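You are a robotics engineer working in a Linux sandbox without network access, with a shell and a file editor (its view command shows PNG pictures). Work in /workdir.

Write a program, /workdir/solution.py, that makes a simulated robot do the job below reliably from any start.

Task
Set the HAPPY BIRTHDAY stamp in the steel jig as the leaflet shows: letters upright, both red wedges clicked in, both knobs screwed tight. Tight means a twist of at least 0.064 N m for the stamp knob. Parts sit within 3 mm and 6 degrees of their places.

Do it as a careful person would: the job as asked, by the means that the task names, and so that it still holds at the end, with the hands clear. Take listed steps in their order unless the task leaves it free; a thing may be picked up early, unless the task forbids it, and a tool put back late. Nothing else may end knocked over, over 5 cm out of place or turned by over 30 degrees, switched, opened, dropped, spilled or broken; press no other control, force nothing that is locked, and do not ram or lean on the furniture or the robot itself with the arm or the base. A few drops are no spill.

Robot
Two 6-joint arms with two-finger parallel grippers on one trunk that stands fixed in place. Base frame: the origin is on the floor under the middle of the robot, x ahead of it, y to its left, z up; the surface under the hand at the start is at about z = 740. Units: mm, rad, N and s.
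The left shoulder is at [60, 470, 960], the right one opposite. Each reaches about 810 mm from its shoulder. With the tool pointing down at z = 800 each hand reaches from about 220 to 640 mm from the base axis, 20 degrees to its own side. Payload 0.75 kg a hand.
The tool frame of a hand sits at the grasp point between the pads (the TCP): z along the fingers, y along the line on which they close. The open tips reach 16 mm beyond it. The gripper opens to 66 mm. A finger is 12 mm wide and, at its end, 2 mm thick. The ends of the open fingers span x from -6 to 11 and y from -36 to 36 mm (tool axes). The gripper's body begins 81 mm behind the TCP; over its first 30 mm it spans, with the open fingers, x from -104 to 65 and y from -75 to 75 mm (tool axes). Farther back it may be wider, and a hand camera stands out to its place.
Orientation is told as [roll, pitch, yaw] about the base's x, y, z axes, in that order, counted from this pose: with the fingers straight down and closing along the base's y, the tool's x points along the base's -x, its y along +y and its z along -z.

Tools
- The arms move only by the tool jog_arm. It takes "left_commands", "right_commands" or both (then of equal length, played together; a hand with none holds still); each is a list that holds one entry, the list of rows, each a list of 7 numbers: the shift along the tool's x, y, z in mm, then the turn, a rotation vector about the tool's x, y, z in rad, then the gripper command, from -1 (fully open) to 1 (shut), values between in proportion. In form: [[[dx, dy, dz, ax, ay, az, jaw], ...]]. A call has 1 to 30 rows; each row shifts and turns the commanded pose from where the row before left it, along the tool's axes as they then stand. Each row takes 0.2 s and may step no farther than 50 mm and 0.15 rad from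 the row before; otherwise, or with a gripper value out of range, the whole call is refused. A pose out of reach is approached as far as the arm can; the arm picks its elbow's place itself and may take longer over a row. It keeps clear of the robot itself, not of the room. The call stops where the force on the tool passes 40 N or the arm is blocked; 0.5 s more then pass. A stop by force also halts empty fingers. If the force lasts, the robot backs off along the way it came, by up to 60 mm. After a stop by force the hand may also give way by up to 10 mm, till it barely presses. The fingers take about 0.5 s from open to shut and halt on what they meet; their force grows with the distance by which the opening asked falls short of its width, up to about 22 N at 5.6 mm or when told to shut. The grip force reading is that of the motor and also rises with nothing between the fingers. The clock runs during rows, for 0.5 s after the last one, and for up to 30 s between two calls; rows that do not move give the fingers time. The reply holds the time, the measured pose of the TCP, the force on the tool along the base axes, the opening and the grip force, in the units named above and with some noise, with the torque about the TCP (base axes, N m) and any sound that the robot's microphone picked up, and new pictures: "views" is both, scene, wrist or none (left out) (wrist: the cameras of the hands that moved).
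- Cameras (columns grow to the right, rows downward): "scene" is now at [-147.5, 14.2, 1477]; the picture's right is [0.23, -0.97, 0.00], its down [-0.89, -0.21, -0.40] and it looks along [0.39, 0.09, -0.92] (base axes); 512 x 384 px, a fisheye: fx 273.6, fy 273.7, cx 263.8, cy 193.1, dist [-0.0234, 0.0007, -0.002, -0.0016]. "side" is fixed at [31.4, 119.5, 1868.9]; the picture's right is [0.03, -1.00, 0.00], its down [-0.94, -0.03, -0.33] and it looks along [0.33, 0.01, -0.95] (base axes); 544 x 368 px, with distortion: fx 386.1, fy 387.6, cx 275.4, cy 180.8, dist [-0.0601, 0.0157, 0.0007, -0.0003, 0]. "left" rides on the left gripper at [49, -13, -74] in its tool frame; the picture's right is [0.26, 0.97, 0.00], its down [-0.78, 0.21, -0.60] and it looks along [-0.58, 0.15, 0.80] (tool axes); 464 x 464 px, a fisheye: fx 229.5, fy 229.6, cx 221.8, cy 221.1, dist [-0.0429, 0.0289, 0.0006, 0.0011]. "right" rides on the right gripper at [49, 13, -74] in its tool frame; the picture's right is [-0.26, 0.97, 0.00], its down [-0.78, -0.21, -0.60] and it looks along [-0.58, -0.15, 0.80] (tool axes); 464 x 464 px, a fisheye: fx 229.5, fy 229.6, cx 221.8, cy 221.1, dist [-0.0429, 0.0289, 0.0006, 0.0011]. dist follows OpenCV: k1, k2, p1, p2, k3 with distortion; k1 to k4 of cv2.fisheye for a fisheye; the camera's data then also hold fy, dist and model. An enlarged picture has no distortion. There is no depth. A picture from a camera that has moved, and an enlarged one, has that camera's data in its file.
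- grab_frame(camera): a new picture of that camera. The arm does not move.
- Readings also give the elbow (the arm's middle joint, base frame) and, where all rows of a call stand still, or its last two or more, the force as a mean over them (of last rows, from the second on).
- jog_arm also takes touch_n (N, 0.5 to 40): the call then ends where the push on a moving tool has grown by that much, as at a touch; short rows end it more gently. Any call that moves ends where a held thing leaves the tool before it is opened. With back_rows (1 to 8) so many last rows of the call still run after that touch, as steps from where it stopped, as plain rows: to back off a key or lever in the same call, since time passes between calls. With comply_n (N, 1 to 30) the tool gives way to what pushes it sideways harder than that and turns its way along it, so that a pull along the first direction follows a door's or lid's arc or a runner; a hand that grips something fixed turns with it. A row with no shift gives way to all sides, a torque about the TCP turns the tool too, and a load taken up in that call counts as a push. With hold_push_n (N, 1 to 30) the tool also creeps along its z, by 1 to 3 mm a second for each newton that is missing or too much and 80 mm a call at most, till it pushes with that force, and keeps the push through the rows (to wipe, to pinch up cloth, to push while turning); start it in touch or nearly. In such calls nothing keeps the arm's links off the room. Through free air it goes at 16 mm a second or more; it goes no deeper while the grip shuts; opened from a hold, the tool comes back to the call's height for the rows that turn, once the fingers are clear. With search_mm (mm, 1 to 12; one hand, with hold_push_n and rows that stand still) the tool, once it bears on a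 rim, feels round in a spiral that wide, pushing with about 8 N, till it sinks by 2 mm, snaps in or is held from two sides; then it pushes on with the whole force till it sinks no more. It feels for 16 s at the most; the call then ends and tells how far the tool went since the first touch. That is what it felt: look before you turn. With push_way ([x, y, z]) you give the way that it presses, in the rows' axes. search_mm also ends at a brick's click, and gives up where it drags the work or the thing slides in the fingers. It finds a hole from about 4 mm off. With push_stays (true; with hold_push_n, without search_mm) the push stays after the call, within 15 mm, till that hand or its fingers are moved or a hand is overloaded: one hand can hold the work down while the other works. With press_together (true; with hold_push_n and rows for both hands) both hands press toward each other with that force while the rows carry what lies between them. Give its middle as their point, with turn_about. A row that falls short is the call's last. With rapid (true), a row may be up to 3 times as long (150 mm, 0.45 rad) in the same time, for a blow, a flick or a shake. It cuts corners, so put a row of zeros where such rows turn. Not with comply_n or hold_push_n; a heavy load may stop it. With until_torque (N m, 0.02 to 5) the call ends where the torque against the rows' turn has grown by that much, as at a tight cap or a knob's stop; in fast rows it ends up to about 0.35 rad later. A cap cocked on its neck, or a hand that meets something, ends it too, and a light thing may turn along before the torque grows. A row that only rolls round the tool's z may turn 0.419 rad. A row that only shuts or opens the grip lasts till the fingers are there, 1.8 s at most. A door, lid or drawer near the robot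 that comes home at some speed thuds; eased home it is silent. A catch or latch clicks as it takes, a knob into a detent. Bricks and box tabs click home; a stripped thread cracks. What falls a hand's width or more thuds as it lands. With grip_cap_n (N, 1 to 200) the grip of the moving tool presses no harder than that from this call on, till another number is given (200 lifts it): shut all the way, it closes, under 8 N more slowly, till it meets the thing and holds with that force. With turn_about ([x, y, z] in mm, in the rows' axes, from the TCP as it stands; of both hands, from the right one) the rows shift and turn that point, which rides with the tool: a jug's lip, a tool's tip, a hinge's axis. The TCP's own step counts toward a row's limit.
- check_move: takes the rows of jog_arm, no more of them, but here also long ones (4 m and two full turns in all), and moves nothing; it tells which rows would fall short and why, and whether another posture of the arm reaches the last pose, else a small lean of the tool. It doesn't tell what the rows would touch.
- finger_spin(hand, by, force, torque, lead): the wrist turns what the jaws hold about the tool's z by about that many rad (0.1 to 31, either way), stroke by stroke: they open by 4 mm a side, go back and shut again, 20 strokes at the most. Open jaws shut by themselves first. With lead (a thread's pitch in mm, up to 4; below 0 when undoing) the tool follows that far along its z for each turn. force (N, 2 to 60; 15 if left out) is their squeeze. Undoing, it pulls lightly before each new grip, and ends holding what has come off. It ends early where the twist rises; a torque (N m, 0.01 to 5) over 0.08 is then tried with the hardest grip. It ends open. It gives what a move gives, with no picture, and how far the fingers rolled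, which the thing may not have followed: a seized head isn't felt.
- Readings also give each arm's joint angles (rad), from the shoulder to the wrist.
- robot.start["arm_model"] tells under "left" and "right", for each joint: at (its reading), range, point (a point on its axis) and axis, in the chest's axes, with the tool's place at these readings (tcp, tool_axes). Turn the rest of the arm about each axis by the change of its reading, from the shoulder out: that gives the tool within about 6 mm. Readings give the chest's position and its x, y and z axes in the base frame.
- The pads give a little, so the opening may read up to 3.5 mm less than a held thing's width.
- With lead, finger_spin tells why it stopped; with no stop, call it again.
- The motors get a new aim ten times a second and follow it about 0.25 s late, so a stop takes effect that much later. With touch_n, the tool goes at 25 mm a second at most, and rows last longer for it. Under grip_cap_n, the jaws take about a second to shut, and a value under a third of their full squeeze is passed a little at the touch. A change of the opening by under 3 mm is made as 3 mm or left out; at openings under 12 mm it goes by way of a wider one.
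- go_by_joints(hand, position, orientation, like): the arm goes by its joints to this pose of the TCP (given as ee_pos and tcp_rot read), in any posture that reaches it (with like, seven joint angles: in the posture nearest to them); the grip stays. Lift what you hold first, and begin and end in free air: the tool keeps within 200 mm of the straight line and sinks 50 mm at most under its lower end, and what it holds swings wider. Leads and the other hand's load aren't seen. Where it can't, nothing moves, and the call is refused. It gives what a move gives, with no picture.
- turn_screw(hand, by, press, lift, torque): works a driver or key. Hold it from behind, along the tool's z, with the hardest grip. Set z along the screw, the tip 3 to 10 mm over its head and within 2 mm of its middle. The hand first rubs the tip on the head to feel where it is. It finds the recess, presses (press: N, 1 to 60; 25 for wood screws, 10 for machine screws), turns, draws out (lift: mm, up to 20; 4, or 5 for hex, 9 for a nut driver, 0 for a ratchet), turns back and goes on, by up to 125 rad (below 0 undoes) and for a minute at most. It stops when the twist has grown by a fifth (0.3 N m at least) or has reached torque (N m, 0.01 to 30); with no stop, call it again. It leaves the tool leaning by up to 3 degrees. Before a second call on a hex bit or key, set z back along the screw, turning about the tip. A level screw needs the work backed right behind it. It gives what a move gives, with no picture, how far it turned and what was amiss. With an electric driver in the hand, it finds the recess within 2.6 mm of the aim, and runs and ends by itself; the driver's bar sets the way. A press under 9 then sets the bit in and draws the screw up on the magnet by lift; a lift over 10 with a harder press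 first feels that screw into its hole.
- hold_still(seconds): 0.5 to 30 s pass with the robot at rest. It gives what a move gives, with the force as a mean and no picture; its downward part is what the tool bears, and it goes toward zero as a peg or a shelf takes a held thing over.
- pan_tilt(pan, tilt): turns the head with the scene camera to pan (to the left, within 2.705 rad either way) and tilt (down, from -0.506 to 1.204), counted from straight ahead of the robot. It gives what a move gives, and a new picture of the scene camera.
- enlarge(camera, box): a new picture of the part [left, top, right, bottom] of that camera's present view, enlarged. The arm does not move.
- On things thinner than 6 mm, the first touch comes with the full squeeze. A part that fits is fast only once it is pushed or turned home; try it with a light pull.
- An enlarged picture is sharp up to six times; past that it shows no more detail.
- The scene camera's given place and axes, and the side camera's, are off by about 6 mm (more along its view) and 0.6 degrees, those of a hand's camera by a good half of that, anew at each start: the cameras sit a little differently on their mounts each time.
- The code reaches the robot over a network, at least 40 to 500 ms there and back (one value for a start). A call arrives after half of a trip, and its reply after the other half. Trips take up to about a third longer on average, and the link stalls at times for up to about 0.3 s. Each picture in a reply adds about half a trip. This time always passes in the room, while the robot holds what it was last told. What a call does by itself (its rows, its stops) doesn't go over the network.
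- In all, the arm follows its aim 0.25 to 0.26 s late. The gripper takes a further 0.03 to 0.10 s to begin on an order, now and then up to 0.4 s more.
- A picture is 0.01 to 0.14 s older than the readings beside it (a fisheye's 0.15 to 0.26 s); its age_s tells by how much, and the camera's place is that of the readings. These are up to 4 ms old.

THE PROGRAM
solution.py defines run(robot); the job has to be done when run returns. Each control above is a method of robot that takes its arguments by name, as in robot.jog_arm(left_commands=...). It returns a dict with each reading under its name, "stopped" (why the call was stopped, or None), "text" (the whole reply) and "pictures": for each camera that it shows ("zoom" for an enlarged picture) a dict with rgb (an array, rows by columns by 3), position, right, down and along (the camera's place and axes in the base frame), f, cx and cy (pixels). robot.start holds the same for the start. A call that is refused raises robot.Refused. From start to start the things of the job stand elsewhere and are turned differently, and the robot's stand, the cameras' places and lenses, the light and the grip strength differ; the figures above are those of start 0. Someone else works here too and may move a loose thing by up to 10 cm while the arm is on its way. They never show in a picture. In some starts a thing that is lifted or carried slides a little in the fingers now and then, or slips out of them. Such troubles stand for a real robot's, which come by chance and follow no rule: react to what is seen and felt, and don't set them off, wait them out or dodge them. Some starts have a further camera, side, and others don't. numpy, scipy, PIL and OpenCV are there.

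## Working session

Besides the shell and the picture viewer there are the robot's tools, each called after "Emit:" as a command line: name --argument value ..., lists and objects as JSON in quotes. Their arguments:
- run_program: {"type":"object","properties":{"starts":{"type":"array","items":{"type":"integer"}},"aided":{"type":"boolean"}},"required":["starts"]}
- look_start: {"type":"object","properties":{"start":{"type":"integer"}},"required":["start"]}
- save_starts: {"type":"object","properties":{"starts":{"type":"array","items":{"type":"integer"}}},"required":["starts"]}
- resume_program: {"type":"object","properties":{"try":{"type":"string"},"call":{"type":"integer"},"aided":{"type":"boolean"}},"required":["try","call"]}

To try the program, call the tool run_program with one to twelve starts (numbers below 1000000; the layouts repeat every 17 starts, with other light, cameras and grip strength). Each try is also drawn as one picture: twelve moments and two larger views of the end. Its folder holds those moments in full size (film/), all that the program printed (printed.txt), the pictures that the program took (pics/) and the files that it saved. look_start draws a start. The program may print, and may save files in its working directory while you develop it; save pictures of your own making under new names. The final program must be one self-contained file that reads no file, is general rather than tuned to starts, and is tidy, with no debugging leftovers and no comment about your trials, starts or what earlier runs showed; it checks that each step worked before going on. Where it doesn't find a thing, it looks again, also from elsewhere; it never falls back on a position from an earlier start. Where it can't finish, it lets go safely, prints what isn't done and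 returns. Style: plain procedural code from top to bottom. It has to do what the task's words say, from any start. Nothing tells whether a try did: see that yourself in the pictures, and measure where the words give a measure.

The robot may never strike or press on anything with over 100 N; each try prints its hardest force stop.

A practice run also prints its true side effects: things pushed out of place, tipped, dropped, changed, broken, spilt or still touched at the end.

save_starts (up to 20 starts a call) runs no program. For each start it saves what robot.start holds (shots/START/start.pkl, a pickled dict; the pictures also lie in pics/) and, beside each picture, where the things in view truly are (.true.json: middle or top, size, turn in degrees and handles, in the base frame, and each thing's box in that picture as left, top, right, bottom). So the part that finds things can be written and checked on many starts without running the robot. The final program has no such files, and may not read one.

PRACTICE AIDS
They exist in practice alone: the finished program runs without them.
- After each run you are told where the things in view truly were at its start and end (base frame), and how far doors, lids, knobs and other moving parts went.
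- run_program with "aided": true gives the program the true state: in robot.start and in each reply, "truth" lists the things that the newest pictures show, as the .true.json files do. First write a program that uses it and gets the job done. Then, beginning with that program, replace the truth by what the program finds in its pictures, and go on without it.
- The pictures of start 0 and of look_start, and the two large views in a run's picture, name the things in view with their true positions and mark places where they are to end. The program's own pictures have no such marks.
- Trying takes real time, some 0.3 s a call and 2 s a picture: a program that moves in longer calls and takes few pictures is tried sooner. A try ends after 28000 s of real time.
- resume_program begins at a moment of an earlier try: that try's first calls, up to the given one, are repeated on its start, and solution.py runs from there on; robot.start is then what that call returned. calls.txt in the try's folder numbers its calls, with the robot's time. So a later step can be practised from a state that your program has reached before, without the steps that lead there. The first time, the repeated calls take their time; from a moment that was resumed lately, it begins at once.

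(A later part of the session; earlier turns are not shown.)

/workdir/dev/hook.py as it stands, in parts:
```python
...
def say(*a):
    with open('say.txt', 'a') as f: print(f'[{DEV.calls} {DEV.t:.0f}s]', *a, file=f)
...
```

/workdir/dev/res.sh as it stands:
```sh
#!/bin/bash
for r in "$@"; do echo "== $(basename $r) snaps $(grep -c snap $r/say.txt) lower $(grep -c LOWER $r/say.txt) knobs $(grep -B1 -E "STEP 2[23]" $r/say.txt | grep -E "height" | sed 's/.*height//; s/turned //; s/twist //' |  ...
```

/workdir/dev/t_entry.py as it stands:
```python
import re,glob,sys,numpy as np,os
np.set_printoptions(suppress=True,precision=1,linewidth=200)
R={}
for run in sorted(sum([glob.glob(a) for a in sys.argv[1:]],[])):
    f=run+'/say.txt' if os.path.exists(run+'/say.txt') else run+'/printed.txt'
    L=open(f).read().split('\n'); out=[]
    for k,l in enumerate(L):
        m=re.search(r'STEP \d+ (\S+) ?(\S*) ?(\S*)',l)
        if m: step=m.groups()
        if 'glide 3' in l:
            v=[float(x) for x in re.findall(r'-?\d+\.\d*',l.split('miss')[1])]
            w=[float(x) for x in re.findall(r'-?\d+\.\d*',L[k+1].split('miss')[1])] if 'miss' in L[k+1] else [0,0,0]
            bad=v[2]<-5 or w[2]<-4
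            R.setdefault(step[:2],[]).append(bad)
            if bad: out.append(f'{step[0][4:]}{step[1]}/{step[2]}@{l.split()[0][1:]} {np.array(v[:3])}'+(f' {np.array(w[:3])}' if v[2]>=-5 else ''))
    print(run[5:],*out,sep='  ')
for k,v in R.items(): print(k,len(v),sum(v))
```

Emit:
run_program --starts '[133,134,135,136,137,138,139,140,141,142,143,144]'

```text
start 133: the program ran to its end; ended at 2399 s after 1171 calls; force stops 0; side effects: none; picture: runs/029_start133/film.png
truly, at the start (base frame, mm): stamp frame middle [621.0, -349.0, 754.0], turned -163.0 degrees; flower stamp middle [479.0, 308.0, 758.0], turned -39.0 degrees; letter h stamp middle [382.0, -61.0, 758.0], turned 100.0 degrees; letter a stamp middle [423.0, -472.0, 758.0], turned -163.0 degrees; letter p stamp middle [304.0, 218.0, 758.0], turned -104.0 degrees; letter p stamp middle [661.0, 366.0, 758.0], turned 114.0 degrees; letter y stamp middle [385.0, 102.0, 758.0], turned -50.0 degrees; flower stamp middle [324.0, -95.0, 758.0], turned 135.0 degrees; letter b stamp middle [373.0, 0.0, 758.0], turned 134.0 degrees; letter i stamp middle [368.0, 293.0, 758.0], turned -166.0 degrees; letter r stamp middle [353.0, 227.0, 758.0], turned 135.0 degrees; letter t stamp middle [685.0, 261.0, 758.0], turned 179.0 degrees; letter h stamp middle [605.0, 247.0, 758.0], turned 96.0 degrees; letter d stamp middle [575.0, 192.0, 758.0], turned 78.0 degrees; letter a stamp middle [554.0, 29.0, 758.0], turned 118.0 degrees; letter y stamp middle [434.0, 348.0, 758.0], turned -93.0 degrees
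truly, at the end (base frame, mm): stamp frame middle [452.0, -33.0, 762.0], turned -90.0 degrees; flower stamp middle [473.0, -78.0, 766.0], turned -90.0 degrees; letter h stamp middle [473.0, 6.0, 766.0], turned -90.0 degrees; letter a stamp middle [473.0, -10.0, 766.0], turned -90.0 degrees; letter p stamp middle [473.0, -26.0, 766.0], turned -90.0 degrees; letter p stamp middle [473.0, -42.0, 766.0], turned -90.0 degrees; letter y stamp middle [431.0, -82.0, 766.0], turned -90.0 degrees; flower stamp middle [473.0, 26.0, 766.0], turned 90.0 degrees; letter b stamp middle [431.0, 30.0, 766.0], turned -90.0 degrees; letter i stamp middle [431.0, 14.0, 766.0], turned -90.0 degrees; letter r stamp middle [431.0, -2.0, 766.0], turned -90.0 degrees; letter t stamp middle [431.0, -18.0, 766.0], turned -90.0 degrees; letter h stamp middle [431.0, -34.0, 766.0], turned -90.0 degrees; letter d stamp middle [431.0, -50.0, 766.0], turned -90.0 degrees; letter a stamp middle [431.0, -66.0, 766.0], turned -90.0 degrees; letter y stamp middle [473.0, -58.0, 766.0], turned -90.0 degrees
solution.py:571: RuntimeWarning: invalid value encountered in cast
  pixels = np.rint(16 * (project(view, carry(pose, solid)) - corner)).astype(np.int32)

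start 134: the program ran to its end; ended at 2642 s after 1207 calls; force stops 0; side effects: none; picture: runs/029_start134/film.png
truly, at the start (base frame, mm): stamp frame middle [596.0, -265.0, 754.0], turned -94.0 degrees; flower stamp middle [615.0, 38.0, 758.0], turned -171.0 degrees; letter h stamp middle [473.0, -255.0, 758.0], turned -101.0 degrees; letter a stamp middle [371.0, -66.0, 758.0], turned -31.0 degrees; letter p stamp middle [324.0, 342.0, 758.0], turned -38.0 degrees; letter p stamp middle [369.0, 177.0, 758.0], turned 64.0 degrees; letter y stamp middle [531.0, 414.0, 758.0], turned -92.0 degrees; flower stamp middle [346.0, -150.0, 758.0], turned 104.0 degrees; letter b stamp middle [520.0, 8.0, 758.0], turned 106.0 degrees; letter i stamp middle [335.0, 254.0, 758.0], turned 65.0 degrees; letter r stamp middle [548.0, 351.0, 758.0], turned 94.0 degrees; letter t stamp middle [603.0, -112.0, 758.0], turned -61.0 degrees; letter h stamp middle [379.0, 64.0, 758.0], turned 164.0 degrees; letter d stamp middle [444.0, 328.0, 758.0], turned -7.0 degrees; letter a stamp middle [586.0, -13.0, 758.0], turned -34.0 degrees; letter y stamp middle [490.0, 259.0, 758.0], turned -82.0 degrees
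truly, at the end (base frame, mm): stamp frame middle [452.0, -33.0, 762.0], turned -90.0 degrees; flower stamp middle [473.0, -78.0, 766.0], turned 90.0 degrees; letter h stamp middle [473.0, 6.0, 766.0], turned -90.0 degrees; letter a stamp middle [473.0, -10.0, 766.0], turned -90.0 degrees; letter p stamp middle [473.0, -26.0, 766.0], turned -90.0 degrees; letter p stamp middle [473.0, -42.0, 766.0], turned -90.0 degrees; letter y stamp middle [431.0, -82.0, 766.0], turned -90.0 degrees; flower stamp middle [473.0, 26.0, 766.0], turned -90.0 degrees; letter b stamp middle [431.0, 30.0, 766.0], turned -90.0 degrees; letter i stamp middle [431.0, 14.0, 766.0], turned -90.0 degrees; letter r stamp middle [431.0, -2.0, 766.0], turned -90.0 degrees; letter t stamp middle [431.0, -18.0, 766.0], turned -90.0 degrees; letter h stamp middle [431.0, -34.0, 766.0], turned -90.0 degrees; letter d stamp middle [431.0, -50.0, 766.0], turned -90.0 degrees; letter a stamp middle [431.0, -66.0, 766.0], turned -90.0 degrees; letter y stamp middle [473.0, -58.0, 766.0], turned -90.0 degrees

start 135: the program ran to its end; ended at 2437 s after 1295 calls; force stops 4, the hardest at 40 N; side effects: none; picture: runs/029_start135/film.png
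truly, at the start (base frame, mm): stamp frame middle [712.0, -343.0, 754.0], turned -163.0 degrees; flower stamp middle [586.0, 55.0, 758.0], turned 127.0 degrees; letter h stamp middle [296.0, -411.0, 758.0], turned -103.0 degrees; letter a stamp middle [449.0, -240.0, 758.0], turned 47.0 degrees; letter p stamp middle [510.0, 318.0, 758.0], turned 47.0 degrees; letter p stamp middle [591.0, 145.0, 758.0], turned 16.0 degrees; letter y stamp middle [381.0, 217.0, 758.0], turned -141.0 degrees; flower stamp middle [578.0, -69.0, 758.0], turned -90.0 degrees; letter b stamp middle [420.0, -95.0, 758.0], turned 131.0 degrees; letter i stamp middle [588.0, -9.0, 758.0], turned 107.0 degrees; letter r stamp middle [657.0, 130.0, 758.0], turned -120.0 degrees; letter t stamp middle [562.0, 216.0, 758.0], turned 25.0 degrees; letter h stamp middle [485.0, 114.0, 758.0], turned -118.0 degrees; letter d stamp middle [685.0, 252.0, 758.0], turned -154.0 degrees; letter a stamp middle [458.0, -401.0, 758.0], turned 128.0 degrees; letter y stamp middle [601.0, -137.0, 758.0], turned -69.0 degrees
truly, at the end (base frame, mm): stamp frame middle [502.0, -83.0, 762.0], turned -90.0 degrees; flower stamp middle [523.0, -128.0, 766.0], turned 90.0 degrees; letter h stamp middle [523.0, -44.0, 766.0], turned -90.0 degrees; letter a stamp middle [481.0, -116.0, 766.0], turned -90.0 degrees; letter p stamp middle [523.0, -76.0, 766.0], turned -90.0 degrees; letter p stamp middle [523.0, -92.0, 766.0], turned -90.0 degrees; letter y stamp middle [523.0, -108.0, 766.0], turned -90.0 degrees; flower stamp middle [523.0, -24.0, 766.0], turned -90.0 degrees; letter b stamp middle [481.0, -20.0, 766.0], turned -90.0 degrees; letter i stamp middle [481.0, -36.0, 766.0], turned -90.0 degrees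; letter r stamp middle [481.0, -52.0, 766.0], turned -90.0 degrees; letter t stamp middle [481.0, -68.0, 766.0], turned -90.0 degrees; letter h stamp middle [481.0, -84.0, 766.0], turned -90.0 degrees; letter d stamp middle [481.0, -100.0, 766.0], turned -90.0 degrees; letter a stamp middle [523.0, -60.0, 766.0], turned -90.0 degrees; letter y stamp middle [481.0, -132.0, 766.0], turned -90.0 degrees

start 136: the program ran to its end; ended at 2673 s after 1180 calls; force stops 0; side effects: none; picture: runs/029_start136/film.png
truly, at the start (base frame, mm): stamp frame middle [587.0, -183.0, 754.0], turned -84.0 degrees; flower stamp middle [552.0, 87.0, 758.0], turned 15.0 degrees; letter h stamp middle [320.0, -451.0, 758.0], turned -106.0 degrees; letter a stamp middle [310.0, -364.0, 758.0], turned -36.0 degrees; letter p stamp middle [341.0, -79.0, 758.0], turned -2.0 degrees; letter p stamp middle [457.0, 260.0, 758.0], turned -176.0 degrees; letter y stamp middle [511.0, 238.0, 758.0], turned -146.0 degrees; flower stamp middle [476.0, -264.0, 758.0], turned 123.0 degrees; letter b stamp middle [419.0, -237.0, 758.0], turned 132.0 degrees; letter i stamp middle [612.0, 127.0, 758.0], turned 81.0 degrees; letter r stamp middle [651.0, 182.0, 758.0], turned -177.0 degrees; letter t stamp middle [404.0, 212.0, 758.0], turned 139.0 degrees; letter h stamp middle [390.0, 154.0, 758.0], turned -175.0 degrees; letter d stamp middle [642.0, 353.0, 758.0], turned 180.0 degrees; letter a stamp middle [535.0, -1.0, 758.0], turned -170.0 degrees; letter y stamp middle [608.0, 50.0, 758.0], turned 114.0 degrees
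truly, at the end (base frame, mm): stamp frame middle [452.0, -33.0, 762.0], turned -90.0 degrees; flower stamp middle [473.0, -78.0, 766.0], turned -90.0 degrees; letter h stamp middle [473.0, 6.0, 766.0], turned -90.0 degrees; letter a stamp middle [473.0, -10.0, 766.0], turned -90.0 degrees; letter p stamp middle [473.0, -26.0, 766.0], turned -90.0 degrees; letter p stamp middle [473.0, -42.0, 766.0], turned -90.0 degrees; letter y stamp middle [473.0, -58.0, 766.0], turned -90.0 degrees; flower stamp middle [473.0, 26.0, 766.0], turned -90.0 degrees; letter b stamp middle [431.0, 30.0, 766.0], turned -90.0 degrees; letter i stamp middle [431.0, 14.0, 766.0], turned -90.0 degrees; letter r stamp middle [431.0, -2.0, 766.0], turned -90.0 degrees; letter t stamp middle [431.0, -18.0, 766.0], turned -90.0 degrees; letter h stamp middle [431.0, -34.0, 766.0], turned -90.0 degrees; letter d stamp middle [431.0, -50.0, 766.0], turned -90.0 degrees; letter a stamp middle [431.0, -66.0, 766.0], turned -90.0 degrees; letter y stamp middle [431.0, -82.0, 766.0], turned -90.0 degrees

start 137: the program ran to its end; ended at 2644 s after 1120 calls; force stops 0; side effects: none; picture: runs/029_start137/film.png
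truly, at the start (base frame, mm): stamp frame middle [708.0, -394.0, 754.0], turned 169.0 degrees; flower stamp middle [557.0, 21.0, 758.0], turned -134.0 degrees; letter h stamp middle [318.0, 57.0, 758.0], turned 23.0 degrees; letter a stamp middle [534.0, -59.0, 758.0], turned 4.0 degrees; letter p stamp middle [565.0, 69.0, 758.0], turned 3.0 degrees; letter p stamp middle [384.0, 74.0, 758.0], turned -133.0 degrees; letter y stamp middle [615.0, 307.0, 758.0], turned 155.0 degrees; flower stamp middle [337.0, -359.0, 758.0], turned 55.0 degrees; letter b stamp middle [610.0, -201.0, 758.0], turned -135.0 degrees; letter i stamp middle [337.0, 172.0, 758.0], turned -41.0 degrees; letter r stamp middle [388.0, 255.0, 758.0], turned 89.0 degrees; letter t stamp middle [428.0, 288.0, 758.0], turned 75.0 degrees; letter h stamp middle [344.0, 428.0, 758.0], turned 141.0 degrees; letter d stamp middle [585.0, 363.0, 758.0], turned 112.0 degrees; letter a stamp middle [514.0, 131.0, 758.0], turned -34.0 degrees; letter y stamp middle [520.0, 87.0, 758.0], turned -153.0 degrees
truly, at the end (base frame, mm): stamp frame middle [452.0, -33.0, 762.0], turned -90.0 degrees; flower stamp middle [473.0, -78.0, 766.0], turned -90.0 degrees; letter h stamp middle [473.0, 6.0, 766.0], turned -90.0 degrees; letter a stamp middle [431.0, -66.0, 766.0], turned -90.0 degrees; letter p stamp middle [473.0, -42.0, 766.0], turned -90.0 degrees; letter p stamp middle [473.0, -26.0, 766.0], turned -90.0 degrees; letter y stamp middle [473.0, -58.0, 766.0], turned -90.0 degrees; flower stamp middle [473.0, 26.0, 766.0], turned -90.0 degrees; letter b stamp middle [431.0, 30.0, 766.0], turned -90.0 degrees; letter i stamp middle [431.0, 14.0, 766.0], turned -90.0 degrees; letter r stamp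 middle [431.0, -2.0, 766.0], turned -90.0 degrees; letter t stamp middle [431.0, -18.0, 766.0], turned -90.0 degrees; letter h stamp middle [431.0, -34.0, 766.0], turned -90.0 degrees; letter d stamp middle [431.0, -50.0, 766.0], turned -90.0 degrees; letter a stamp middle [473.0, -10.0, 766.0], turned -90.0 degrees; letter y stamp middle [431.0, -82.0, 766.0], turned -90.0 degrees

start 138: the program ran to its end; ended at 2574 s after 1133 calls; force stops 0; side effects: none; picture: runs/029_start138/film.png
truly, at the start (base frame, mm): stamp frame middle [286.0, -66.0, 754.0], turned 89.0 degrees; flower stamp middle [552.0, 401.0, 758.0], turned -178.0 degrees; letter h stamp middle [474.0, -254.0, 758.0], turned -151.0 degrees; letter a stamp middle [514.0, -206.0, 758.0], turned 161.0 degrees; letter p stamp middle [316.0, 138.0, 758.0], turned 150.0 degrees; letter p stamp middle [575.0, 259.0, 758.0], turned 165.0 degrees; letter y stamp middle [520.0, 6.0, 758.0], turned 162.0 degrees; flower stamp middle [369.0, -324.0, 758.0], turned 67.0 degrees; letter b stamp middle [423.0, -319.0, 758.0], turned -124.0 degrees; letter i stamp middle [630.0, 250.0, 758.0], turned -159.0 degrees; letter r stamp middle [438.0, 289.0, 758.0], turned -3.0 degrees; letter t stamp middle [346.0, 278.0, 758.0], turned 30.0 degrees; letter h stamp middle [552.0, -98.0, 758.0], turned 143.0 degrees; letter d stamp middle [618.0, 113.0, 758.0], turned -124.0 degrees; letter a stamp middle [498.0, -412.0, 758.0], turned -137.0 degrees; letter y stamp middle [571.0, 99.0, 758.0], turned 54.0 degrees
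truly, at the end (base frame, mm): stamp frame middle [452.0, -33.0, 762.0], turned -90.0 degrees; flower stamp middle [473.0, -79.0, 766.0], turned 90.0 degrees; letter h stamp middle [473.0, 6.0, 766.0], turned -90.0 degrees; letter a stamp middle [473.0, -10.0, 766.0], turned -90.0 degrees; letter p stamp middle [473.0, -27.0, 766.0], turned -90.0 degrees; letter p stamp middle [473.0, -43.0, 766.0], turned -90.0 degrees; letter y stamp middle [431.0, -83.0, 766.0], turned -90.0 degrees; flower stamp middle [473.0, 26.0, 766.0], turned -90.0 degrees; letter b stamp middle [431.0, 30.0, 766.0], turned -90.0 degrees; letter i stamp middle [431.0, 14.0, 766.0], turned -90.0 degrees; letter r stamp middle [431.0, -2.0, 766.0], turned -90.0 degrees; letter t stamp middle [431.0, -18.0, 766.0], turned -90.0 degrees; letter h stamp middle [431.0, -34.0, 766.0], turned -90.0 degrees; letter d stamp middle [431.0, -50.0, 766.0], turned -90.0 degrees; letter a stamp middle [431.0, -66.0, 766.0], turned -90.0 degrees; letter y stamp middle [473.0, -59.0, 766.0], turned -90.0 degrees

start 139: the program ran to its end; ended at 2271 s after 1101 calls; force stops 0; side effects: none; picture: runs/029_start139/film.png
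truly, at the start (base frame, mm): stamp frame middle [616.0, -330.0, 754.0], turned -98.0 degrees; flower stamp middle [652.0, 257.0, 758.0], turned 88.0 degrees; letter h stamp middle [289.0, -391.0, 758.0], turned 62.0 degrees; letter a stamp middle [517.0, -53.0, 758.0], turned 14.0 degrees; letter p stamp middle [613.0, 357.0, 758.0], turned -153.0 degrees; letter p stamp middle [714.0, 210.0, 758.0], turned -100.0 degrees; letter y stamp middle [394.0, 368.0, 758.0], turned -47.0 degrees; flower stamp middle [557.0, -108.0, 758.0], turned 162.0 degrees; letter b stamp middle [469.0, -447.0, 758.0], turned 154.0 degrees; letter i stamp middle [360.0, 102.0, 758.0], turned 81.0 degrees; letter r stamp middle [241.0, 188.0, 758.0], turned 118.0 degrees; letter t stamp middle [420.0, 196.0, 758.0], turned -26.0 degrees; letter h stamp middle [388.0, 11.0, 758.0], turned -173.0 degrees; letter d stamp middle [277.0, 55.0, 758.0], turned -139.0 degrees; letter a stamp middle [574.0, 57.0, 758.0], turned 129.0 degrees; letter y stamp middle [517.0, 109.0, 758.0], turned -132.0 degrees
truly, at the end (base frame, mm): stamp frame middle [452.0, -33.0, 762.0], turned -90.0 degrees; flower stamp middle [473.0, -78.0, 766.0], turned -90.0 degrees; letter h stamp middle [431.0, -34.0, 766.0], turned -90.0 degrees; letter a stamp middle [473.0, -10.0, 766.0], turned -90.0 degrees; letter p stamp middle [473.0, -26.0, 766.0], turned -90.0 degrees; letter p stamp middle [473.0, -42.0, 766.0], turned -90.0 degrees; letter y stamp middle [473.0, -58.0, 766.0], turned -90.0 degrees; flower stamp middle [473.0, 26.0, 766.0], turned -90.0 degrees; letter b stamp middle [431.0, 30.0, 766.0], turned -90.0 degrees; letter i stamp middle [431.0, 14.0, 766.0], turned -90.0 degrees; letter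 r stamp middle [431.0, -2.0, 766.0], turned -90.0 degrees; letter t stamp middle [431.0, -18.0, 766.0], turned -90.0 degrees; letter h stamp middle [473.0, 6.0, 766.0], turned -90.0 degrees; letter d stamp middle [431.0, -50.0, 766.0], turned -90.0 degrees; letter a stamp middle [431.0, -66.0, 766.0], turned -90.0 degrees; letter y stamp middle [431.0, -82.0, 766.0], turned -90.0 degrees

start 140: the program ran to its end; ended at 12683 s after 8894 calls; force stops 0; side effects: none; picture: runs/029_start140/film.png
truly, at the start (base frame, mm): stamp frame middle [566.0, -490.0, 754.0], turned 3.0 degrees; flower stamp middle [299.0, -3.0, 758.0], turned -117.0 degrees; letter h stamp middle [485.0, -260.0, 758.0], turned 138.0 degrees; letter a stamp middle [494.0, -395.0, 758.0], turned -164.0 degrees; letter p stamp middle [404.0, 86.0, 758.0], turned -72.0 degrees; letter p stamp middle [319.0, -47.0, 758.0], turned -61.0 degrees; letter y stamp middle [347.0, -102.0, 758.0], turned 170.0 degrees; flower stamp middle [549.0, -185.0, 758.0], turned 95.0 degrees; letter b stamp middle [427.0, -276.0, 758.0], turned 22.0 degrees; letter i stamp middle [552.0, -132.0, 758.0], turned -8.0 degrees; letter r stamp middle [430.0, 296.0, 758.0], turned 70.0 degrees; letter t stamp middle [584.0, 75.0, 758.0], turned -55.0 degrees; letter h stamp middle [539.0, 316.0, 758.0], turned -86.0 degrees; letter d stamp middle [511.0, 356.0, 758.0], turned 12.0 degrees; letter a stamp middle [389.0, -218.0, 758.0], turned 116.0 degrees; letter y stamp middle [398.0, 213.0, 758.0], turned 48.0 degrees
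truly, at the end (base frame, mm): stamp frame middle [452.0, -83.0, 762.0], turned -90.0 degrees; flower stamp middle [473.0, -24.0, 766.0], turned -90.0 degrees; letter h stamp middle [473.0, -44.0, 766.0], turned -90.0 degrees; letter a stamp middle [431.0, -116.0, 766.0], turned -90.0 degrees; letter p stamp middle [473.0, -92.0, 766.0], turned -90.0 degrees; letter p stamp middle [473.0, -76.0, 766.0], turned -90.0 degrees; letter y stamp middle [473.0, -108.0, 766.0], turned -90.0 degrees; flower stamp middle [473.0, -128.0, 766.0], turned 90.0 degrees; letter b stamp middle [431.0, -20.0, 766.0], turned -90.0 degrees; letter i stamp middle [431.0, -36.0, 766.0], turned -90.0 degrees; letter r stamp middle [431.0, -52.0, 766.0], turned -90.0 degrees; letter t stamp middle [431.0, -68.0, 766.0], turned -90.0 degrees; letter h stamp middle [431.0, -84.0, 766.0], turned -90.0 degrees; letter d stamp middle [431.0, -100.0, 766.0], turned -90.0 degrees; letter a stamp middle [473.0, -60.0, 766.0], turned -90.0 degrees; letter y stamp middle [431.0, -132.0, 766.0], turned -90.0 degrees
Stopped because the knob does not get tight. Not done: screwing the left knob tight; screwing the right knob tight; leaving the spare stamps as they were; checking the rows

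start 141: the program ran to its end; ended at 2589 s after 1263 calls; force stops 0; side effects: none; picture: runs/029_start141/film.png
truly, at the start (base frame, mm): stamp frame middle [543.0, -333.0, 754.0], turned -118.0 degrees; flower stamp middle [453.0, 225.0, 758.0], turned 113.0 degrees; letter h stamp middle [567.0, 10.0, 758.0], turned 48.0 degrees; letter a stamp middle [411.0, -345.0, 758.0], turned 89.0 degrees; letter p stamp middle [353.0, 381.0, 758.0], turned 8.0 degrees; letter p stamp middle [450.0, 374.0, 758.0], turned -108.0 degrees; letter y stamp middle [630.0, -44.0, 758.0], turned -3.0 degrees; flower stamp middle [322.0, -82.0, 758.0], turned 170.0 degrees; letter b stamp middle [392.0, -415.0, 758.0], turned -100.0 degrees; letter i stamp middle [358.0, -19.0, 758.0], turned 156.0 degrees; letter r stamp middle [526.0, 66.0, 758.0], turned 141.0 degrees; letter t stamp middle [564.0, 260.0, 758.0], turned -61.0 degrees; letter h stamp middle [620.0, 285.0, 758.0], turned -166.0 degrees; letter d stamp middle [351.0, 44.0, 758.0], turned 93.0 degrees; letter a stamp middle [565.0, -175.0, 758.0], turned 19.0 degrees; letter y stamp middle [631.0, 221.0, 758.0], turned 25.0 degrees
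truly, at the end (base frame, mm): stamp frame middle [452.0, -33.0, 762.0], turned -90.0 degrees; flower stamp middle [473.0, -78.0, 766.0], turned 90.0 degrees; letter h stamp middle [431.0, -34.0, 766.0], turned -90.0 degrees; letter a stamp middle [473.0, -10.0, 766.0], turned -90.0 degrees; letter p stamp middle [473.0, -26.0, 766.0], turned -90.0 degrees; letter p stamp middle [473.0, -42.0, 766.0], turned -90.0 degrees; letter y stamp middle [431.0, -82.0, 766.0], turned -90.0 degrees; flower stamp middle [473.0, 26.0, 766.0], turned -90.0 degrees; letter b stamp middle [431.0, 30.0, 766.0], turned -90.0 degrees; letter i stamp middle [431.0, 14.0, 766.0], turned -90.0 degrees; letter r stamp middle [431.0, -2.0, 766.0], turned -90.0 degrees; letter t stamp middle [431.0, -18.0, 766.0], turned -90.0 degrees; letter h stamp middle [473.0, 6.0, 766.0], turned -90.0 degrees; letter d stamp middle [431.0, -50.0, 766.0], turned -90.0 degrees; letter a stamp middle [431.0, -66.0, 766.0], turned -90.0 degrees; letter y stamp middle [473.0, -58.0, 766.0], turned -90.0 degrees

start 142: the program ran to its end; ended at 2197 s after 1115 calls; force stops 0; side effects: none; picture: runs/029_start142/film.png
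truly, at the start (base frame, mm): stamp frame middle [574.0, -348.0, 754.0], turned -42.0 degrees; flower stamp middle [267.0, -90.0, 758.0], turned 105.0 degrees; letter h stamp middle [551.0, -138.0, 758.0], turned 7.0 degrees; letter a stamp middle [353.0, 59.0, 758.0], turned -10.0 degrees; letter p stamp middle [624.0, 281.0, 758.0], turned 105.0 degrees; letter p stamp middle [575.0, 215.0, 758.0], turned -54.0 degrees; letter y stamp middle [425.0, 402.0, 758.0], turned 54.0 degrees; flower stamp middle [321.0, -206.0, 758.0], turned -123.0 degrees; letter b stamp middle [404.0, -460.0, 758.0], turned -50.0 degrees; letter i stamp middle [268.0, 200.0, 758.0], turned -102.0 degrees; letter r stamp middle [424.0, 106.0, 758.0], turned 106.0 degrees; letter t stamp middle [519.0, 93.0, 758.0], turned -135.0 degrees; letter h stamp middle [561.0, 26.0, 758.0], turned -134.0 degrees; letter d stamp middle [341.0, 190.0, 758.0], turned 150.0 degrees; letter a stamp middle [376.0, -10.0, 758.0], turned 71.0 degrees; letter y stamp middle [609.0, -27.0, 758.0], turned 80.0 degrees
truly, at the end (base frame, mm): stamp frame middle [452.0, -33.0, 762.0], turned -90.0 degrees; flower stamp middle [473.0, 26.0, 766.0], turned 89.0 degrees; letter h stamp middle [431.0, -34.0, 766.0], turned -90.0 degrees; letter a stamp middle [473.0, -10.0, 766.0], turned -90.0 degrees; letter p stamp middle [473.0, -42.0, 766.0], turned -90.0 degrees; letter p stamp middle [473.0, -26.0, 766.0], turned -90.0 degrees; letter y stamp middle [473.0, -58.0, 766.0], turned -90.0 degrees; flower stamp middle [473.0, -78.0, 766.0], turned -90.0 degrees; letter b stamp middle [431.0, 30.0, 766.0], turned -90.0 degrees; letter i stamp middle [431.0, 14.0, 766.0], turned -90.0 degrees; letter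 r stamp middle [431.0, -2.0, 766.0], turned -90.0 degrees; letter t stamp middle [431.0, -18.0, 766.0], turned -90.0 degrees; letter h stamp middle [473.0, 6.0, 766.0], turned -90.0 degrees; letter d stamp middle [431.0, -50.0, 766.0], turned -90.0 degrees; letter a stamp middle [431.0, -66.0, 766.0], turned -90.0 degrees; letter y stamp middle [431.0, -82.0, 766.0], turned -90.0 degrees

start 143: the program ran to its end; ended at 2392 s after 1168 calls; force stops 0; side effects: none; picture: runs/029_start143/film.png
truly, at the start (base frame, mm): stamp frame middle [615.0, -313.0, 754.0], turned -80.0 degrees; flower stamp middle [491.0, 277.0, 758.0], turned -102.0 degrees; letter h stamp middle [397.0, -423.0, 758.0], turned 137.0 degrees; letter a stamp middle [416.0, -333.0, 758.0], turned 161.0 degrees; letter p stamp middle [351.0, 17.0, 758.0], turned 141.0 degrees; letter p stamp middle [577.0, 239.0, 758.0], turned -8.0 degrees; letter y stamp middle [590.0, 193.0, 758.0], turned 80.0 degrees; flower stamp middle [513.0, -383.0, 758.0], turned 104.0 degrees; letter b stamp middle [470.0, -339.0, 758.0], turned 110.0 degrees; letter i stamp middle [472.0, 330.0, 758.0], turned 115.0 degrees; letter r stamp middle [463.0, 213.0, 758.0], turned 57.0 degrees; letter t stamp middle [364.0, -74.0, 758.0], turned -88.0 degrees; letter h stamp middle [577.0, 16.0, 758.0], turned -140.0 degrees; letter d stamp middle [641.0, -22.0, 758.0], turned 132.0 degrees; letter a stamp middle [650.0, -85.0, 758.0], turned 7.0 degrees; letter y stamp middle [431.0, 110.0, 758.0], turned 98.0 degrees
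truly, at the end (base frame, mm): stamp frame middle [502.0, -33.0, 762.0], turned -90.0 degrees; flower stamp middle [523.0, -79.0, 766.0], turned -90.0 degrees; letter h stamp middle [523.0, 5.0, 766.0], turned -90.0 degrees; letter a stamp middle [523.0, -11.0, 766.0], turned -90.0 degrees; letter p stamp middle [523.0, -27.0, 766.0], turned -90.0 degrees; letter p stamp middle [523.0, -43.0, 766.0], turned -90.0 degrees; letter y stamp middle [481.0, -83.0, 766.0], turned -90.0 degrees; flower stamp middle [523.0, 25.0, 766.0], turned -90.0 degrees; letter b stamp middle [481.0, 29.0, 766.0], turned -90.0 degrees; letter i stamp middle [481.0, 13.0, 766.0], turned -90.0 degrees; letter r stamp middle [481.0, -3.0, 766.0], turned -90.0 degrees; letter t stamp middle [481.0, -19.0, 766.0], turned -90.0 degrees; letter h stamp middle [481.0, -35.0, 766.0], turned -90.0 degrees; letter d stamp middle [481.0, -51.0, 766.0], turned -90.0 degrees; letter a stamp middle [481.0, -67.0, 766.0], turned -90.0 degrees; letter y stamp middle [523.0, -59.0, 766.0], turned -90.0 degrees

start 144: the program ran to its end; ended at 2321 s after 1186 calls; force stops 0; side effects: none; picture: runs/029_start144/film.png
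truly, at the start (base frame, mm): stamp frame middle [738.0, -458.0, 754.0], turned -19.0 degrees; flower stamp middle [412.0, 47.0, 758.0], turned -71.0 degrees; letter h stamp middle [424.0, -336.0, 758.0], turned 29.0 degrees; letter a stamp middle [632.0, -257.0, 758.0], turned 14.0 degrees; letter p stamp middle [380.0, 331.0, 758.0], turned 19.0 degrees; letter p stamp middle [625.0, 264.0, 758.0], turned -1.0 degrees; letter y stamp middle [465.0, 157.0, 758.0], turned -93.0 degrees; flower stamp middle [524.0, -206.0, 758.0], turned -25.0 degrees; letter b stamp middle [564.0, 5.0, 758.0], turned 90.0 degrees; letter i stamp middle [280.0, -7.0, 758.0], turned 146.0 degrees; letter r stamp middle [565.0, 80.0, 758.0], turned 179.0 degrees; letter t stamp middle [461.0, 262.0, 758.0], turned -137.0 degrees; letter h stamp middle [630.0, -137.0, 758.0], turned -9.0 degrees; letter d stamp middle [518.0, 126.0, 758.0], turned -30.0 degrees; letter a stamp middle [337.0, -78.0, 758.0], turned 13.0 degrees; letter y stamp middle [279.0, 124.0, 758.0], turned -83.0 degrees
truly, at the end (base frame, mm): stamp frame middle [452.0, -133.0, 762.0], turned -90.0 degrees; flower stamp middle [473.0, -178.0, 766.0], turned -90.0 degrees; letter h stamp middle [473.0, -94.0, 766.0], turned -90.0 degrees; letter a stamp middle [431.0, -166.0, 766.0], turned -90.0 degrees; letter p stamp middle [473.0, -126.0, 766.0], turned -90.0 degrees; letter p stamp middle [473.0, -142.0, 766.0], turned -90.0 degrees; letter y stamp middle [431.0, -182.0, 766.0], turned -90.0 degrees; flower stamp middle [473.0, -74.0, 766.0], turned 90.0 degrees; letter b stamp middle [431.0, -70.0, 766.0], turned -90.0 degrees; letter i stamp middle [431.0, -86.0, 766.0], turned -90.0 degrees; letter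 r stamp middle [431.0, -102.0, 766.0], turned -90.0 degrees; letter t stamp middle [431.0, -118.0, 766.0], turned -90.0 degrees; letter h stamp middle [431.0, -134.0, 766.0], turned -90.0 degrees; letter d stamp middle [431.0, -150.0, 766.0], turned -90.0 degrees; letter a stamp middle [473.0, -110.0, 766.0], turned -90.0 degrees; letter y stamp middle [473.0, -158.0, 766.0], turned -90.0 degrees
```

```bash
cd /workdir; N=9 dev/res.sh runs/029*; python3 dev/t_entry.py 'runs/029*' | cut -c1-200
```

```text
== 029_start133 snaps 2 lower 2 knobs  16.74 38.7 0.23| 16.19 38.5 0.38| solution.py:571: RuntimeWarning: invalid value encountered in cast
  pixels = np.rint(16 * (project(view, carry(pose, solid)) - corner)).astype(np.int32)
[414 768s] TROUBLE the stamp is not as it was seen 
[426 791s]   POSE stamp share 0.88 [300.16 -23.22 758.48] was [300.76 -22.73 758.04] axes z [-0.  0.  1.] cpu 53
== 029_start134 snaps 2 lower 1 knobs  17.13 38.4 0.43| 16.24 38.4 0.18| 
== 029_start135 snaps 2 lower 1 knobs  16.27 38.4 0.21| 16.34 38.6 0.32| 
[81 169s] REPLY jog_arm {} stopped in row 6 (right hand): the held thing left the tool; the commanded pose is now the measured one ['stopped in row 6 (right hand): the he
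[81 169s] TROUBLE the right arm was stopped: stopped in row 6 (right hand): the held thing left the tool; the commanded pose is now the measured one 
[108 213s] REPLY jog_arm {} stopped in row 4 (right hand): the force on the tool passed its limit at 40 N (the readings are from after the stop); the commanded pose is no
[108 213s] TROUBLE the right arm was stopped: stopped in row 4 (right hand): the force on the tool passed its limit at 40 N (the readings are from after the stop); the co
[109 214s]   ASIDE frame
[111 216s] REPLY jog_arm {} stopped in row 4 (right hand): the force on the tool passed its limit at 40 N (the readings are from after the stop); the commanded pose is no
[111 216s] TROUBLE the right arm was stopped: stopped in row 4 (right hand): the force on the tool passed its limit at 40 N (the readings are from after the stop); the co
[112 217s]   ASIDE frame
[114 219s] REPLY jog_arm {} stopped in row 4 (right hand): the force on the tool passed its limit at 40 N (the readings are from after the stop); the commanded pose is no
== 029_start136 snaps 2 lower 1 knobs  16.53 38.8 0.25| 16.51 38.5 0.34| 
[85 208s] REPLY jog_arm {} stopped in row 9 (right hand): the held thing left the tool; the commanded pose is now the measured one ['stopped in row 9 (right hand): the he
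[85 208s] TROUBLE the right arm was stopped: stopped in row 9 (right hand): the held thing left the tool; the commanded pose is now the measured one 
[768 1608s] TROUBLE the wedge is not as it was seen 
== 029_start137 snaps 2 lower 1 knobs  16.53 38.5 0.23| 16.50 38.1 0.31| 
== 029_start138 snaps 2 lower 1 knobs  16.42 38.5 0.26| 16.50 38.8 0.24| 
== 029_start139 snaps 2 lower 5 knobs  16.51 38.6 0.27| 16.23 38.6 0.19| 
== 029_start140 snaps 2 lower 2 knobs  Stopped because the knob does not get tight. Not done: screwing the left knob tight; screwing the right knob tight; leaving the spare stamps as they were; checking the rows
[1311 2267s] TROUBLE the knob does not get tight 
[2390 3751s] TROUBLE the knob does not get tight 
[3487 5250s] TROUBLE the knob does not get tight 
[4579 6747s] TROUBLE the knob does not get tight 
[5654 8223s] TROUBLE the knob does not get tight 
[6720 9683s] TROUBLE the knob does not get tight 
[7803 11173s] TROUBLE the knob does not get tight 
[8889 12671s] TROUBLE the knob does not get tight 
== 029_start141 snaps 2 lower 1 knobs  16.57 38.6 0.22| 16.36 39.1 0.25| 
[805 1536s] TROUBLE the wedge is not as it was seen 
== 029_start142 snaps 2 lower 1 knobs  16.52 38.7 0.32| 16.31 38.4 0.23| 
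== 029_start143 snaps 2 lower 3 knobs  16.46 39.1 0.17| 16.50 38.6 0.17| 
== 029_start144 snaps 2 lower 1 knobs  16.37 38.4 0.40| 16.60 38.6 0.22| 
029_start133
029_start134
029_start135
029_start136
029_start137
029_start138
029_start139
029_start140
029_start141
029_start142
029_start143
029_start144
('set_stamp', '21.0') 84 0
('set_stamp', '-21.0') 96 0
('set_wedge', '21.0') 12 0
('set_wedge', '-21.0') 12 0
```

```bash
cd /workdir; grep -E "STEP 21|STROKE|height|TROUBLE" runs/029_start140/say.txt | cut -c1-100 | awk 'NR<=45 || NR%40==0' | head -90
```

```text
[672 1217s] STEP 21 set_knob -96.0
[694 1258s] STROKE left 22 4.999999999999918
[696 1264s]   height 22.74 turned 0.0 twist 0.05
[703 1281s]   height 22.32 turned 1.7 twist 0.03
[710 1297s]   height 21.99 turned 3.4 twist 0.03
[718 1314s]   height 21.83 turned 5.1 twist 0.03
[725 1331s]   height 21.52 turned 6.8 twist 0.03
[732 1348s]   height 21.22 turned 8.5 twist 0.06
[739 1366s]   height 21.97 turned 10.2 twist 0.05
[746 1383s]   height 20.77 turned 11.9 twist 0.04
[753 1401s]   height 20.43 turned 13.6 twist -0.01
[760 1419s]   height 21.05 turned 15.3 twist 0.07
[767 1435s]   height 19.90 turned 17.0 twist 0.03
[774 1452s]   height 20.34 turned 18.7 twist 0.07
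[781 1469s]   height 19.38 turned 20.4 twist 0.04
[788 1486s]   height 20.16 turned 22.1 twist 0.04
[795 1503s]   height 19.87 turned 23.8 twist 0.03
[802 1521s]   height 18.53 turned 25.5 twist 0.05
[809 1539s]   height 18.25 turned 27.2 twist 0.07
[816 1554s]   height 18.00 turned 28.9 twist 0.03
[825 1573s]   height 17.74 turned 30.6 twist -0.01
[832 1588s]   height 17.38 turned 32.3 twist 0.04
[840 1606s]   height 17.29 turned 34.0 twist 0.07
[847 1623s]   height 16.93 turned 35.7 twist 0.05
[856 1643s]   height 17.25 turned 37.4 twist 0.06
[865 1657s]   height 17.69 turned 38.2 twist 0.20
[873 1668s]   height 16.67 turned 38.5 twist 0.09
[882 1681s]   height 16.53 turned 38.9 twist 0.13
[891 1693s]   height 16.66 turned 39.3 twist 0.15
[900 1705s]   height 17.29 turned 39.7 twist 0.20
[908 1716s]   height 17.69 turned 40.0 twist 0.11
[917 1728s]   height 17.92 turned 40.4 twist 0.14
[928 1743s]   height 17.68 turned 40.8 twist 0.13
[937 1756s]   height 17.83 turned 41.2 twist 0.17
[946 1768s]   height 17.84 turned 41.6 twist 0.16
[955 1780s]   height 17.87 turned 42.0 twist 0.15
[964 1792s]   height 17.83 turned 42.4 twist 0.20
[974 1806s]   height 17.94 turned 42.8 twist 0.12
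[988 1824s]   height 17.75 turned 43.2 twist 0.18
[997 1837s]   height 17.61 turned 43.6 twist 0.15
[1006 1849s]   height 17.84 turned 44.0 twist 0.16
[1015 1861s]   height 17.81 turned 44.4 twist 0.15
[1024 1874s]   height 17.87 turned 44.8 twist 0.17
[1032 1885s]   height 16.64 turned 45.1 twist 0.12
[1041 1897s]   height 17.69 turned 45.5 twist 0.16
[1342 2310s]   height 16.51 turned 1.0 twist 0.14
[1706 2809s]   height 17.95 turned 16.6 twist 0.15
[2070 3312s]   height 16.54 turned 33.1 twist 0.15
[2416 3787s]   height 17.90 turned 0.8 twist 0.13
[2794 4303s]   height 17.95 turned 16.6 twist 0.14
[3153 4794s]   height 16.77 turned 31.7 twist 0.16
[3502 5272s]   height 17.78 turned 0.4 twist 0.15
[3868 5773s]   height 17.88 turned 15.3 twist 0.11
[4231 6268s]   height 17.83 turned 30.5 twist 0.14
[4585 6755s]   height 16.59 turned 0.0 twist 0.05
[4946 7254s]   height 17.89 turned 15.9 twist 0.14
[5304 7744s]   height 17.82 turned 31.2 twist 0.15
[5658 8229s] STROKE left 22 4.999999999999918
[6010 8709s]   height 17.85 turned 14.5 twist 0.13
[6365 9195s]   height 17.71 turned 29.6 twist 0.09
[6720 9683s] TROUBLE the knob does not get tight 
[7073 10166s]   height 17.63 turned 14.6 twist 0.11
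[7436 10661s]   height 17.89 turned 29.4 twist 0.13
[7795 11161s]   height 17.87 turned 46.0 twist 0.17
[8144 11642s]   height 17.91 turned 14.3 twist 0.12
[8505 12146s]   height 17.94 turned 30.7 twist 0.13
[8868 12641s]   height 17.94 turned 45.9 twist 0.13
```

```bash
cd /workdir; cat > dev/t_twist.py <<'E'
import re,glob,sys,numpy as np,os
np.set_printoptions(suppress=True,precision=2,linewidth=200)
free=[];fs=[];hs=[]
for run in sorted(sum([glob.glob(a) for a in sys.argv[1:]],[])):
    f=run+'/say.txt' if os.path.exists(run+'/say.txt') else run+'/printed.txt'
    K=[];stop=False
    for l in open(f):
        if 'STEP' in l and 'set_knob' in l: K.append([]); off=0; last=0
        if 'STROKE' in l: off=K[-1][-1][1] if K[-1] else 0; arm=l.split()[3][0]
        if 'torque grew' in l: stop=True
        m=re.search(r'height (\S+) turned (\S+) twist (\S+)',l)
        if m:
            h,t,w=map(float,m.groups())
            if t>0: K[-1].append((h,t+off,w,stop))
            stop=False
    out=[]
    for k in K:
        k=np.array(k)
        if not len(k): continue
        a=k[k[:,1]<36.5]; b=k[k[:,1]>=38.0][:12]
        base=np.median(a[:,2]); free+=list(a[:,2]-base); fs+=list(a[:,3]); hs+=list(k[:60,0]-np.maximum(22.55-k[:60,1]/6.283,16.45))
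        out.append(f'base {base:.2f} max {a[:,2].max()-base:.2f} stops {int(a[:,3].sum())}/{len(a)} tight {b[:5,2]-base} {int(b[:,3].sum())}/{len(b)}')
    print(run[5:],*out,sep=' | ')
print('free',np.percentile(free,[1,5,50,95,99,99.9]),np.mean(fs),'height err',np.percentile(hs,[0.1,1,5,50,95,99,99.9]))
E
python3 dev/t_twist.py 'runs/02[7-9]*'
```

```text
027_start113 | base 0.01 max 0.07 stops 0/30 tight [0.17 0.06 0.12] 3/3 | base 0.07 max 0.03 stops 0/14 tight [0.1  0.14 0.24] 3/3
027_start114 | base 0.04 max 0.03 stops 1/15 tight [0.2 0.2] 2/2 | base 0.04 max 0.04 stops 0/14 tight [0.2  0.14] 2/2
027_start115 | base 0.04 max 0.04 stops 2/15 tight [-0.02  0.16  0.17] 3/3 | base 0.07 max 0.03 stops 1/15 tight [0.16 0.13] 2/2
027_start116 | base 0.06 max 0.05 stops 0/14 tight [0.12 0.18] 2/2 | base 0.04 max 0.05 stops 0/14 tight [0.15] 1/1
027_start117 | base 0.04 max 0.06 stops 3/15 tight [0.27 0.31] 2/2 | base 0.05 max 0.04 stops 1/15 tight [0.21 0.22] 2/2
027_start118 | base 0.01 max 0.06 stops 0/28 tight [0.12 0.04 0.12] 3/3 | base 0.04 max 0.06 stops 0/14 tight [0.24 0.18] 2/2
027_start119 | base 0.04 max 0.02 stops 1/14 tight [0.23 0.18] 2/2 | base 0.04 max 0.07 stops 0/14 tight [0.09 0.28] 2/2
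027_start126 | base 0.04 max 0.05 stops 0/22 tight [0.17 0.2 ] 2/2 | base 0.04 max 0.05 stops 2/15 tight [0.22 0.34] 2/2
028_start120 | base 0.04 max 0.04 stops 2/14 tight [0.29 0.3 ] 2/2 | base 0.07 max 0.04 stops 3/16 tight [0.2] 1/1
028_start121 | base 0.03 max 0.05 stops 0/14 tight [0.24 0.12] 2/2 | base 0.03 max 0.06 stops 1/15 tight [0.21 0.28] 2/2
028_start122 | base 0.04 max 0.04 stops 0/14 tight [0.15 0.28] 2/2 | base 0.06 max 0.06 stops 0/14 tight [0.21 0.18] 2/2
028_start123 | base 0.04 max 0.05 stops 0/22 tight [0.18 0.16] 1/2 | base 0.02 max 0.07 stops 0/14 tight [0.2] 1/1
028_start124 | base 0.04 max 0.01 stops 1/14 tight [0.15 0.2 ] 2/2 | base 0.07 max 0.04 stops 2/16 tight [0.18 0.3 ] 2/2
028_start125 | base 0.05 max 0.06 stops 0/14 tight [0.24 0.24] 2/2 | base 0.03 max 0.04 stops 1/15 tight [0.18 0.17] 2/2
028_start127 | base 0.02 max 0.06 stops 4/14 tight [0.03 0.22 0.23] 3/3 | base 0.07 max 0.07 stops 0/14 tight [0.11 0.21] 2/2
028_start128 | base 0.01 max 0.04 stops 0/22 tight [0.19 0.23] 2/2 | base 0.05 max 0.05 stops 4/17 tight [0.18 0.31] 2/2
028_start129 | base 0.05 max 0.05 stops 2/15 tight [0.19 0.16] 2/2 | base 0.06 max 0.04 stops 1/15 tight [0.24 0.23] 2/2
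028_start130 | base 0.00 max 0.08 stops 0/33 tight [0.18] 1/1 | base 0.06 max 0.05 stops 1/14 tight [0.23 0.15] 2/2
028_start131 | base 0.05 max 0.03 stops 3/16 tight [0.17 0.18] 2/2 | base 0.05 max 0.05 stops 0/14 tight [0.22 0.17] 2/2
028_start132 | base 0.01 max 0.06 stops 0/14 tight [0.16 0.24] 2/2 | base 0.04 max 0.06 stops 1/15 tight [0.19 0.18] 2/2
029_start133 | base 0.06 max 0.03 stops 0/14 tight [0.29 0.18] 2/2 | base 0.09 max 0.02 stops 1/14 tight [0.13 0.29] 2/2
029_start134 | base 0.06 max 0.04 stops 1/14 tight [0.3  0.37] 2/2 | base 0.05 max 0.05 stops 1/15 tight [0.21 0.13] 2/2
029_start135 | base 0.02 max 0.07 stops 0/28 tight [0.19] 1/1 | base 0.02 max 0.05 stops 1/15 tight [0.25 0.3 ] 2/2
029_start136 | base 0.03 max 0.06 stops 1/14 tight [0.18 0.22] 2/2 | base 0.04 max 0.05 stops 0/14 tight [0.22 0.3 ] 2/2
029_start137 | base 0.03 max 0.06 stops 0/14 tight [0.35 0.2 ] 2/2 | base 0.06 max 0.05 stops 4/17 tight [0.25] 1/1
029_start138 | base 0.03 max 0.03 stops 2/15 tight [0.19 0.23] 2/2 | base 0.06 max 0.02 stops 0/14 tight [0.2  0.18] 2/2
029_start139 | base 0.06 max 0.03 stops 2/14 tight [0.17 0.22] 2/2 | base 0.06 max 0.03 stops 0/14 tight [0.25 0.13] 2/2
029_start140 | base 0.04 max 0.03 stops 0/21 tight [0.16 0.05 0.09 0.11 0.16] 12/12
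029_start141 | base 0.03 max 0.06 stops 0/14 tight [0.22 0.19] 2/2 | base 0.07 max 0.03 stops 1/15 tight [0.06 0.24 0.18] 3/3
029_start142 | base 0.04 max 0.05 stops 1/14 tight [0.17 0.28] 2/2 | base 0.02 max 0.05 stops 0/14 tight [0.21] 1/1
029_start143 | base 0.05 max 0.03 stops 0/22 tight [0.1  0.18 0.12] 3/3 | base 0.05 max 0.04 stops 0/14 tight [0.15 0.12] 2/2
029_start144 | base 0.04 max 0.07 stops 4/16 tight [0.35 0.36] 2/2 | base 0.07 max 0.04 stops 0/14 tight [0.27 0.15] 2/2
free [-0.07 -0.05  0.    0.05  0.06  0.07] 0.055281342546890426 height err [-1.15 -0.67 -0.42 -0.05  0.44  1.39  1.49]
```

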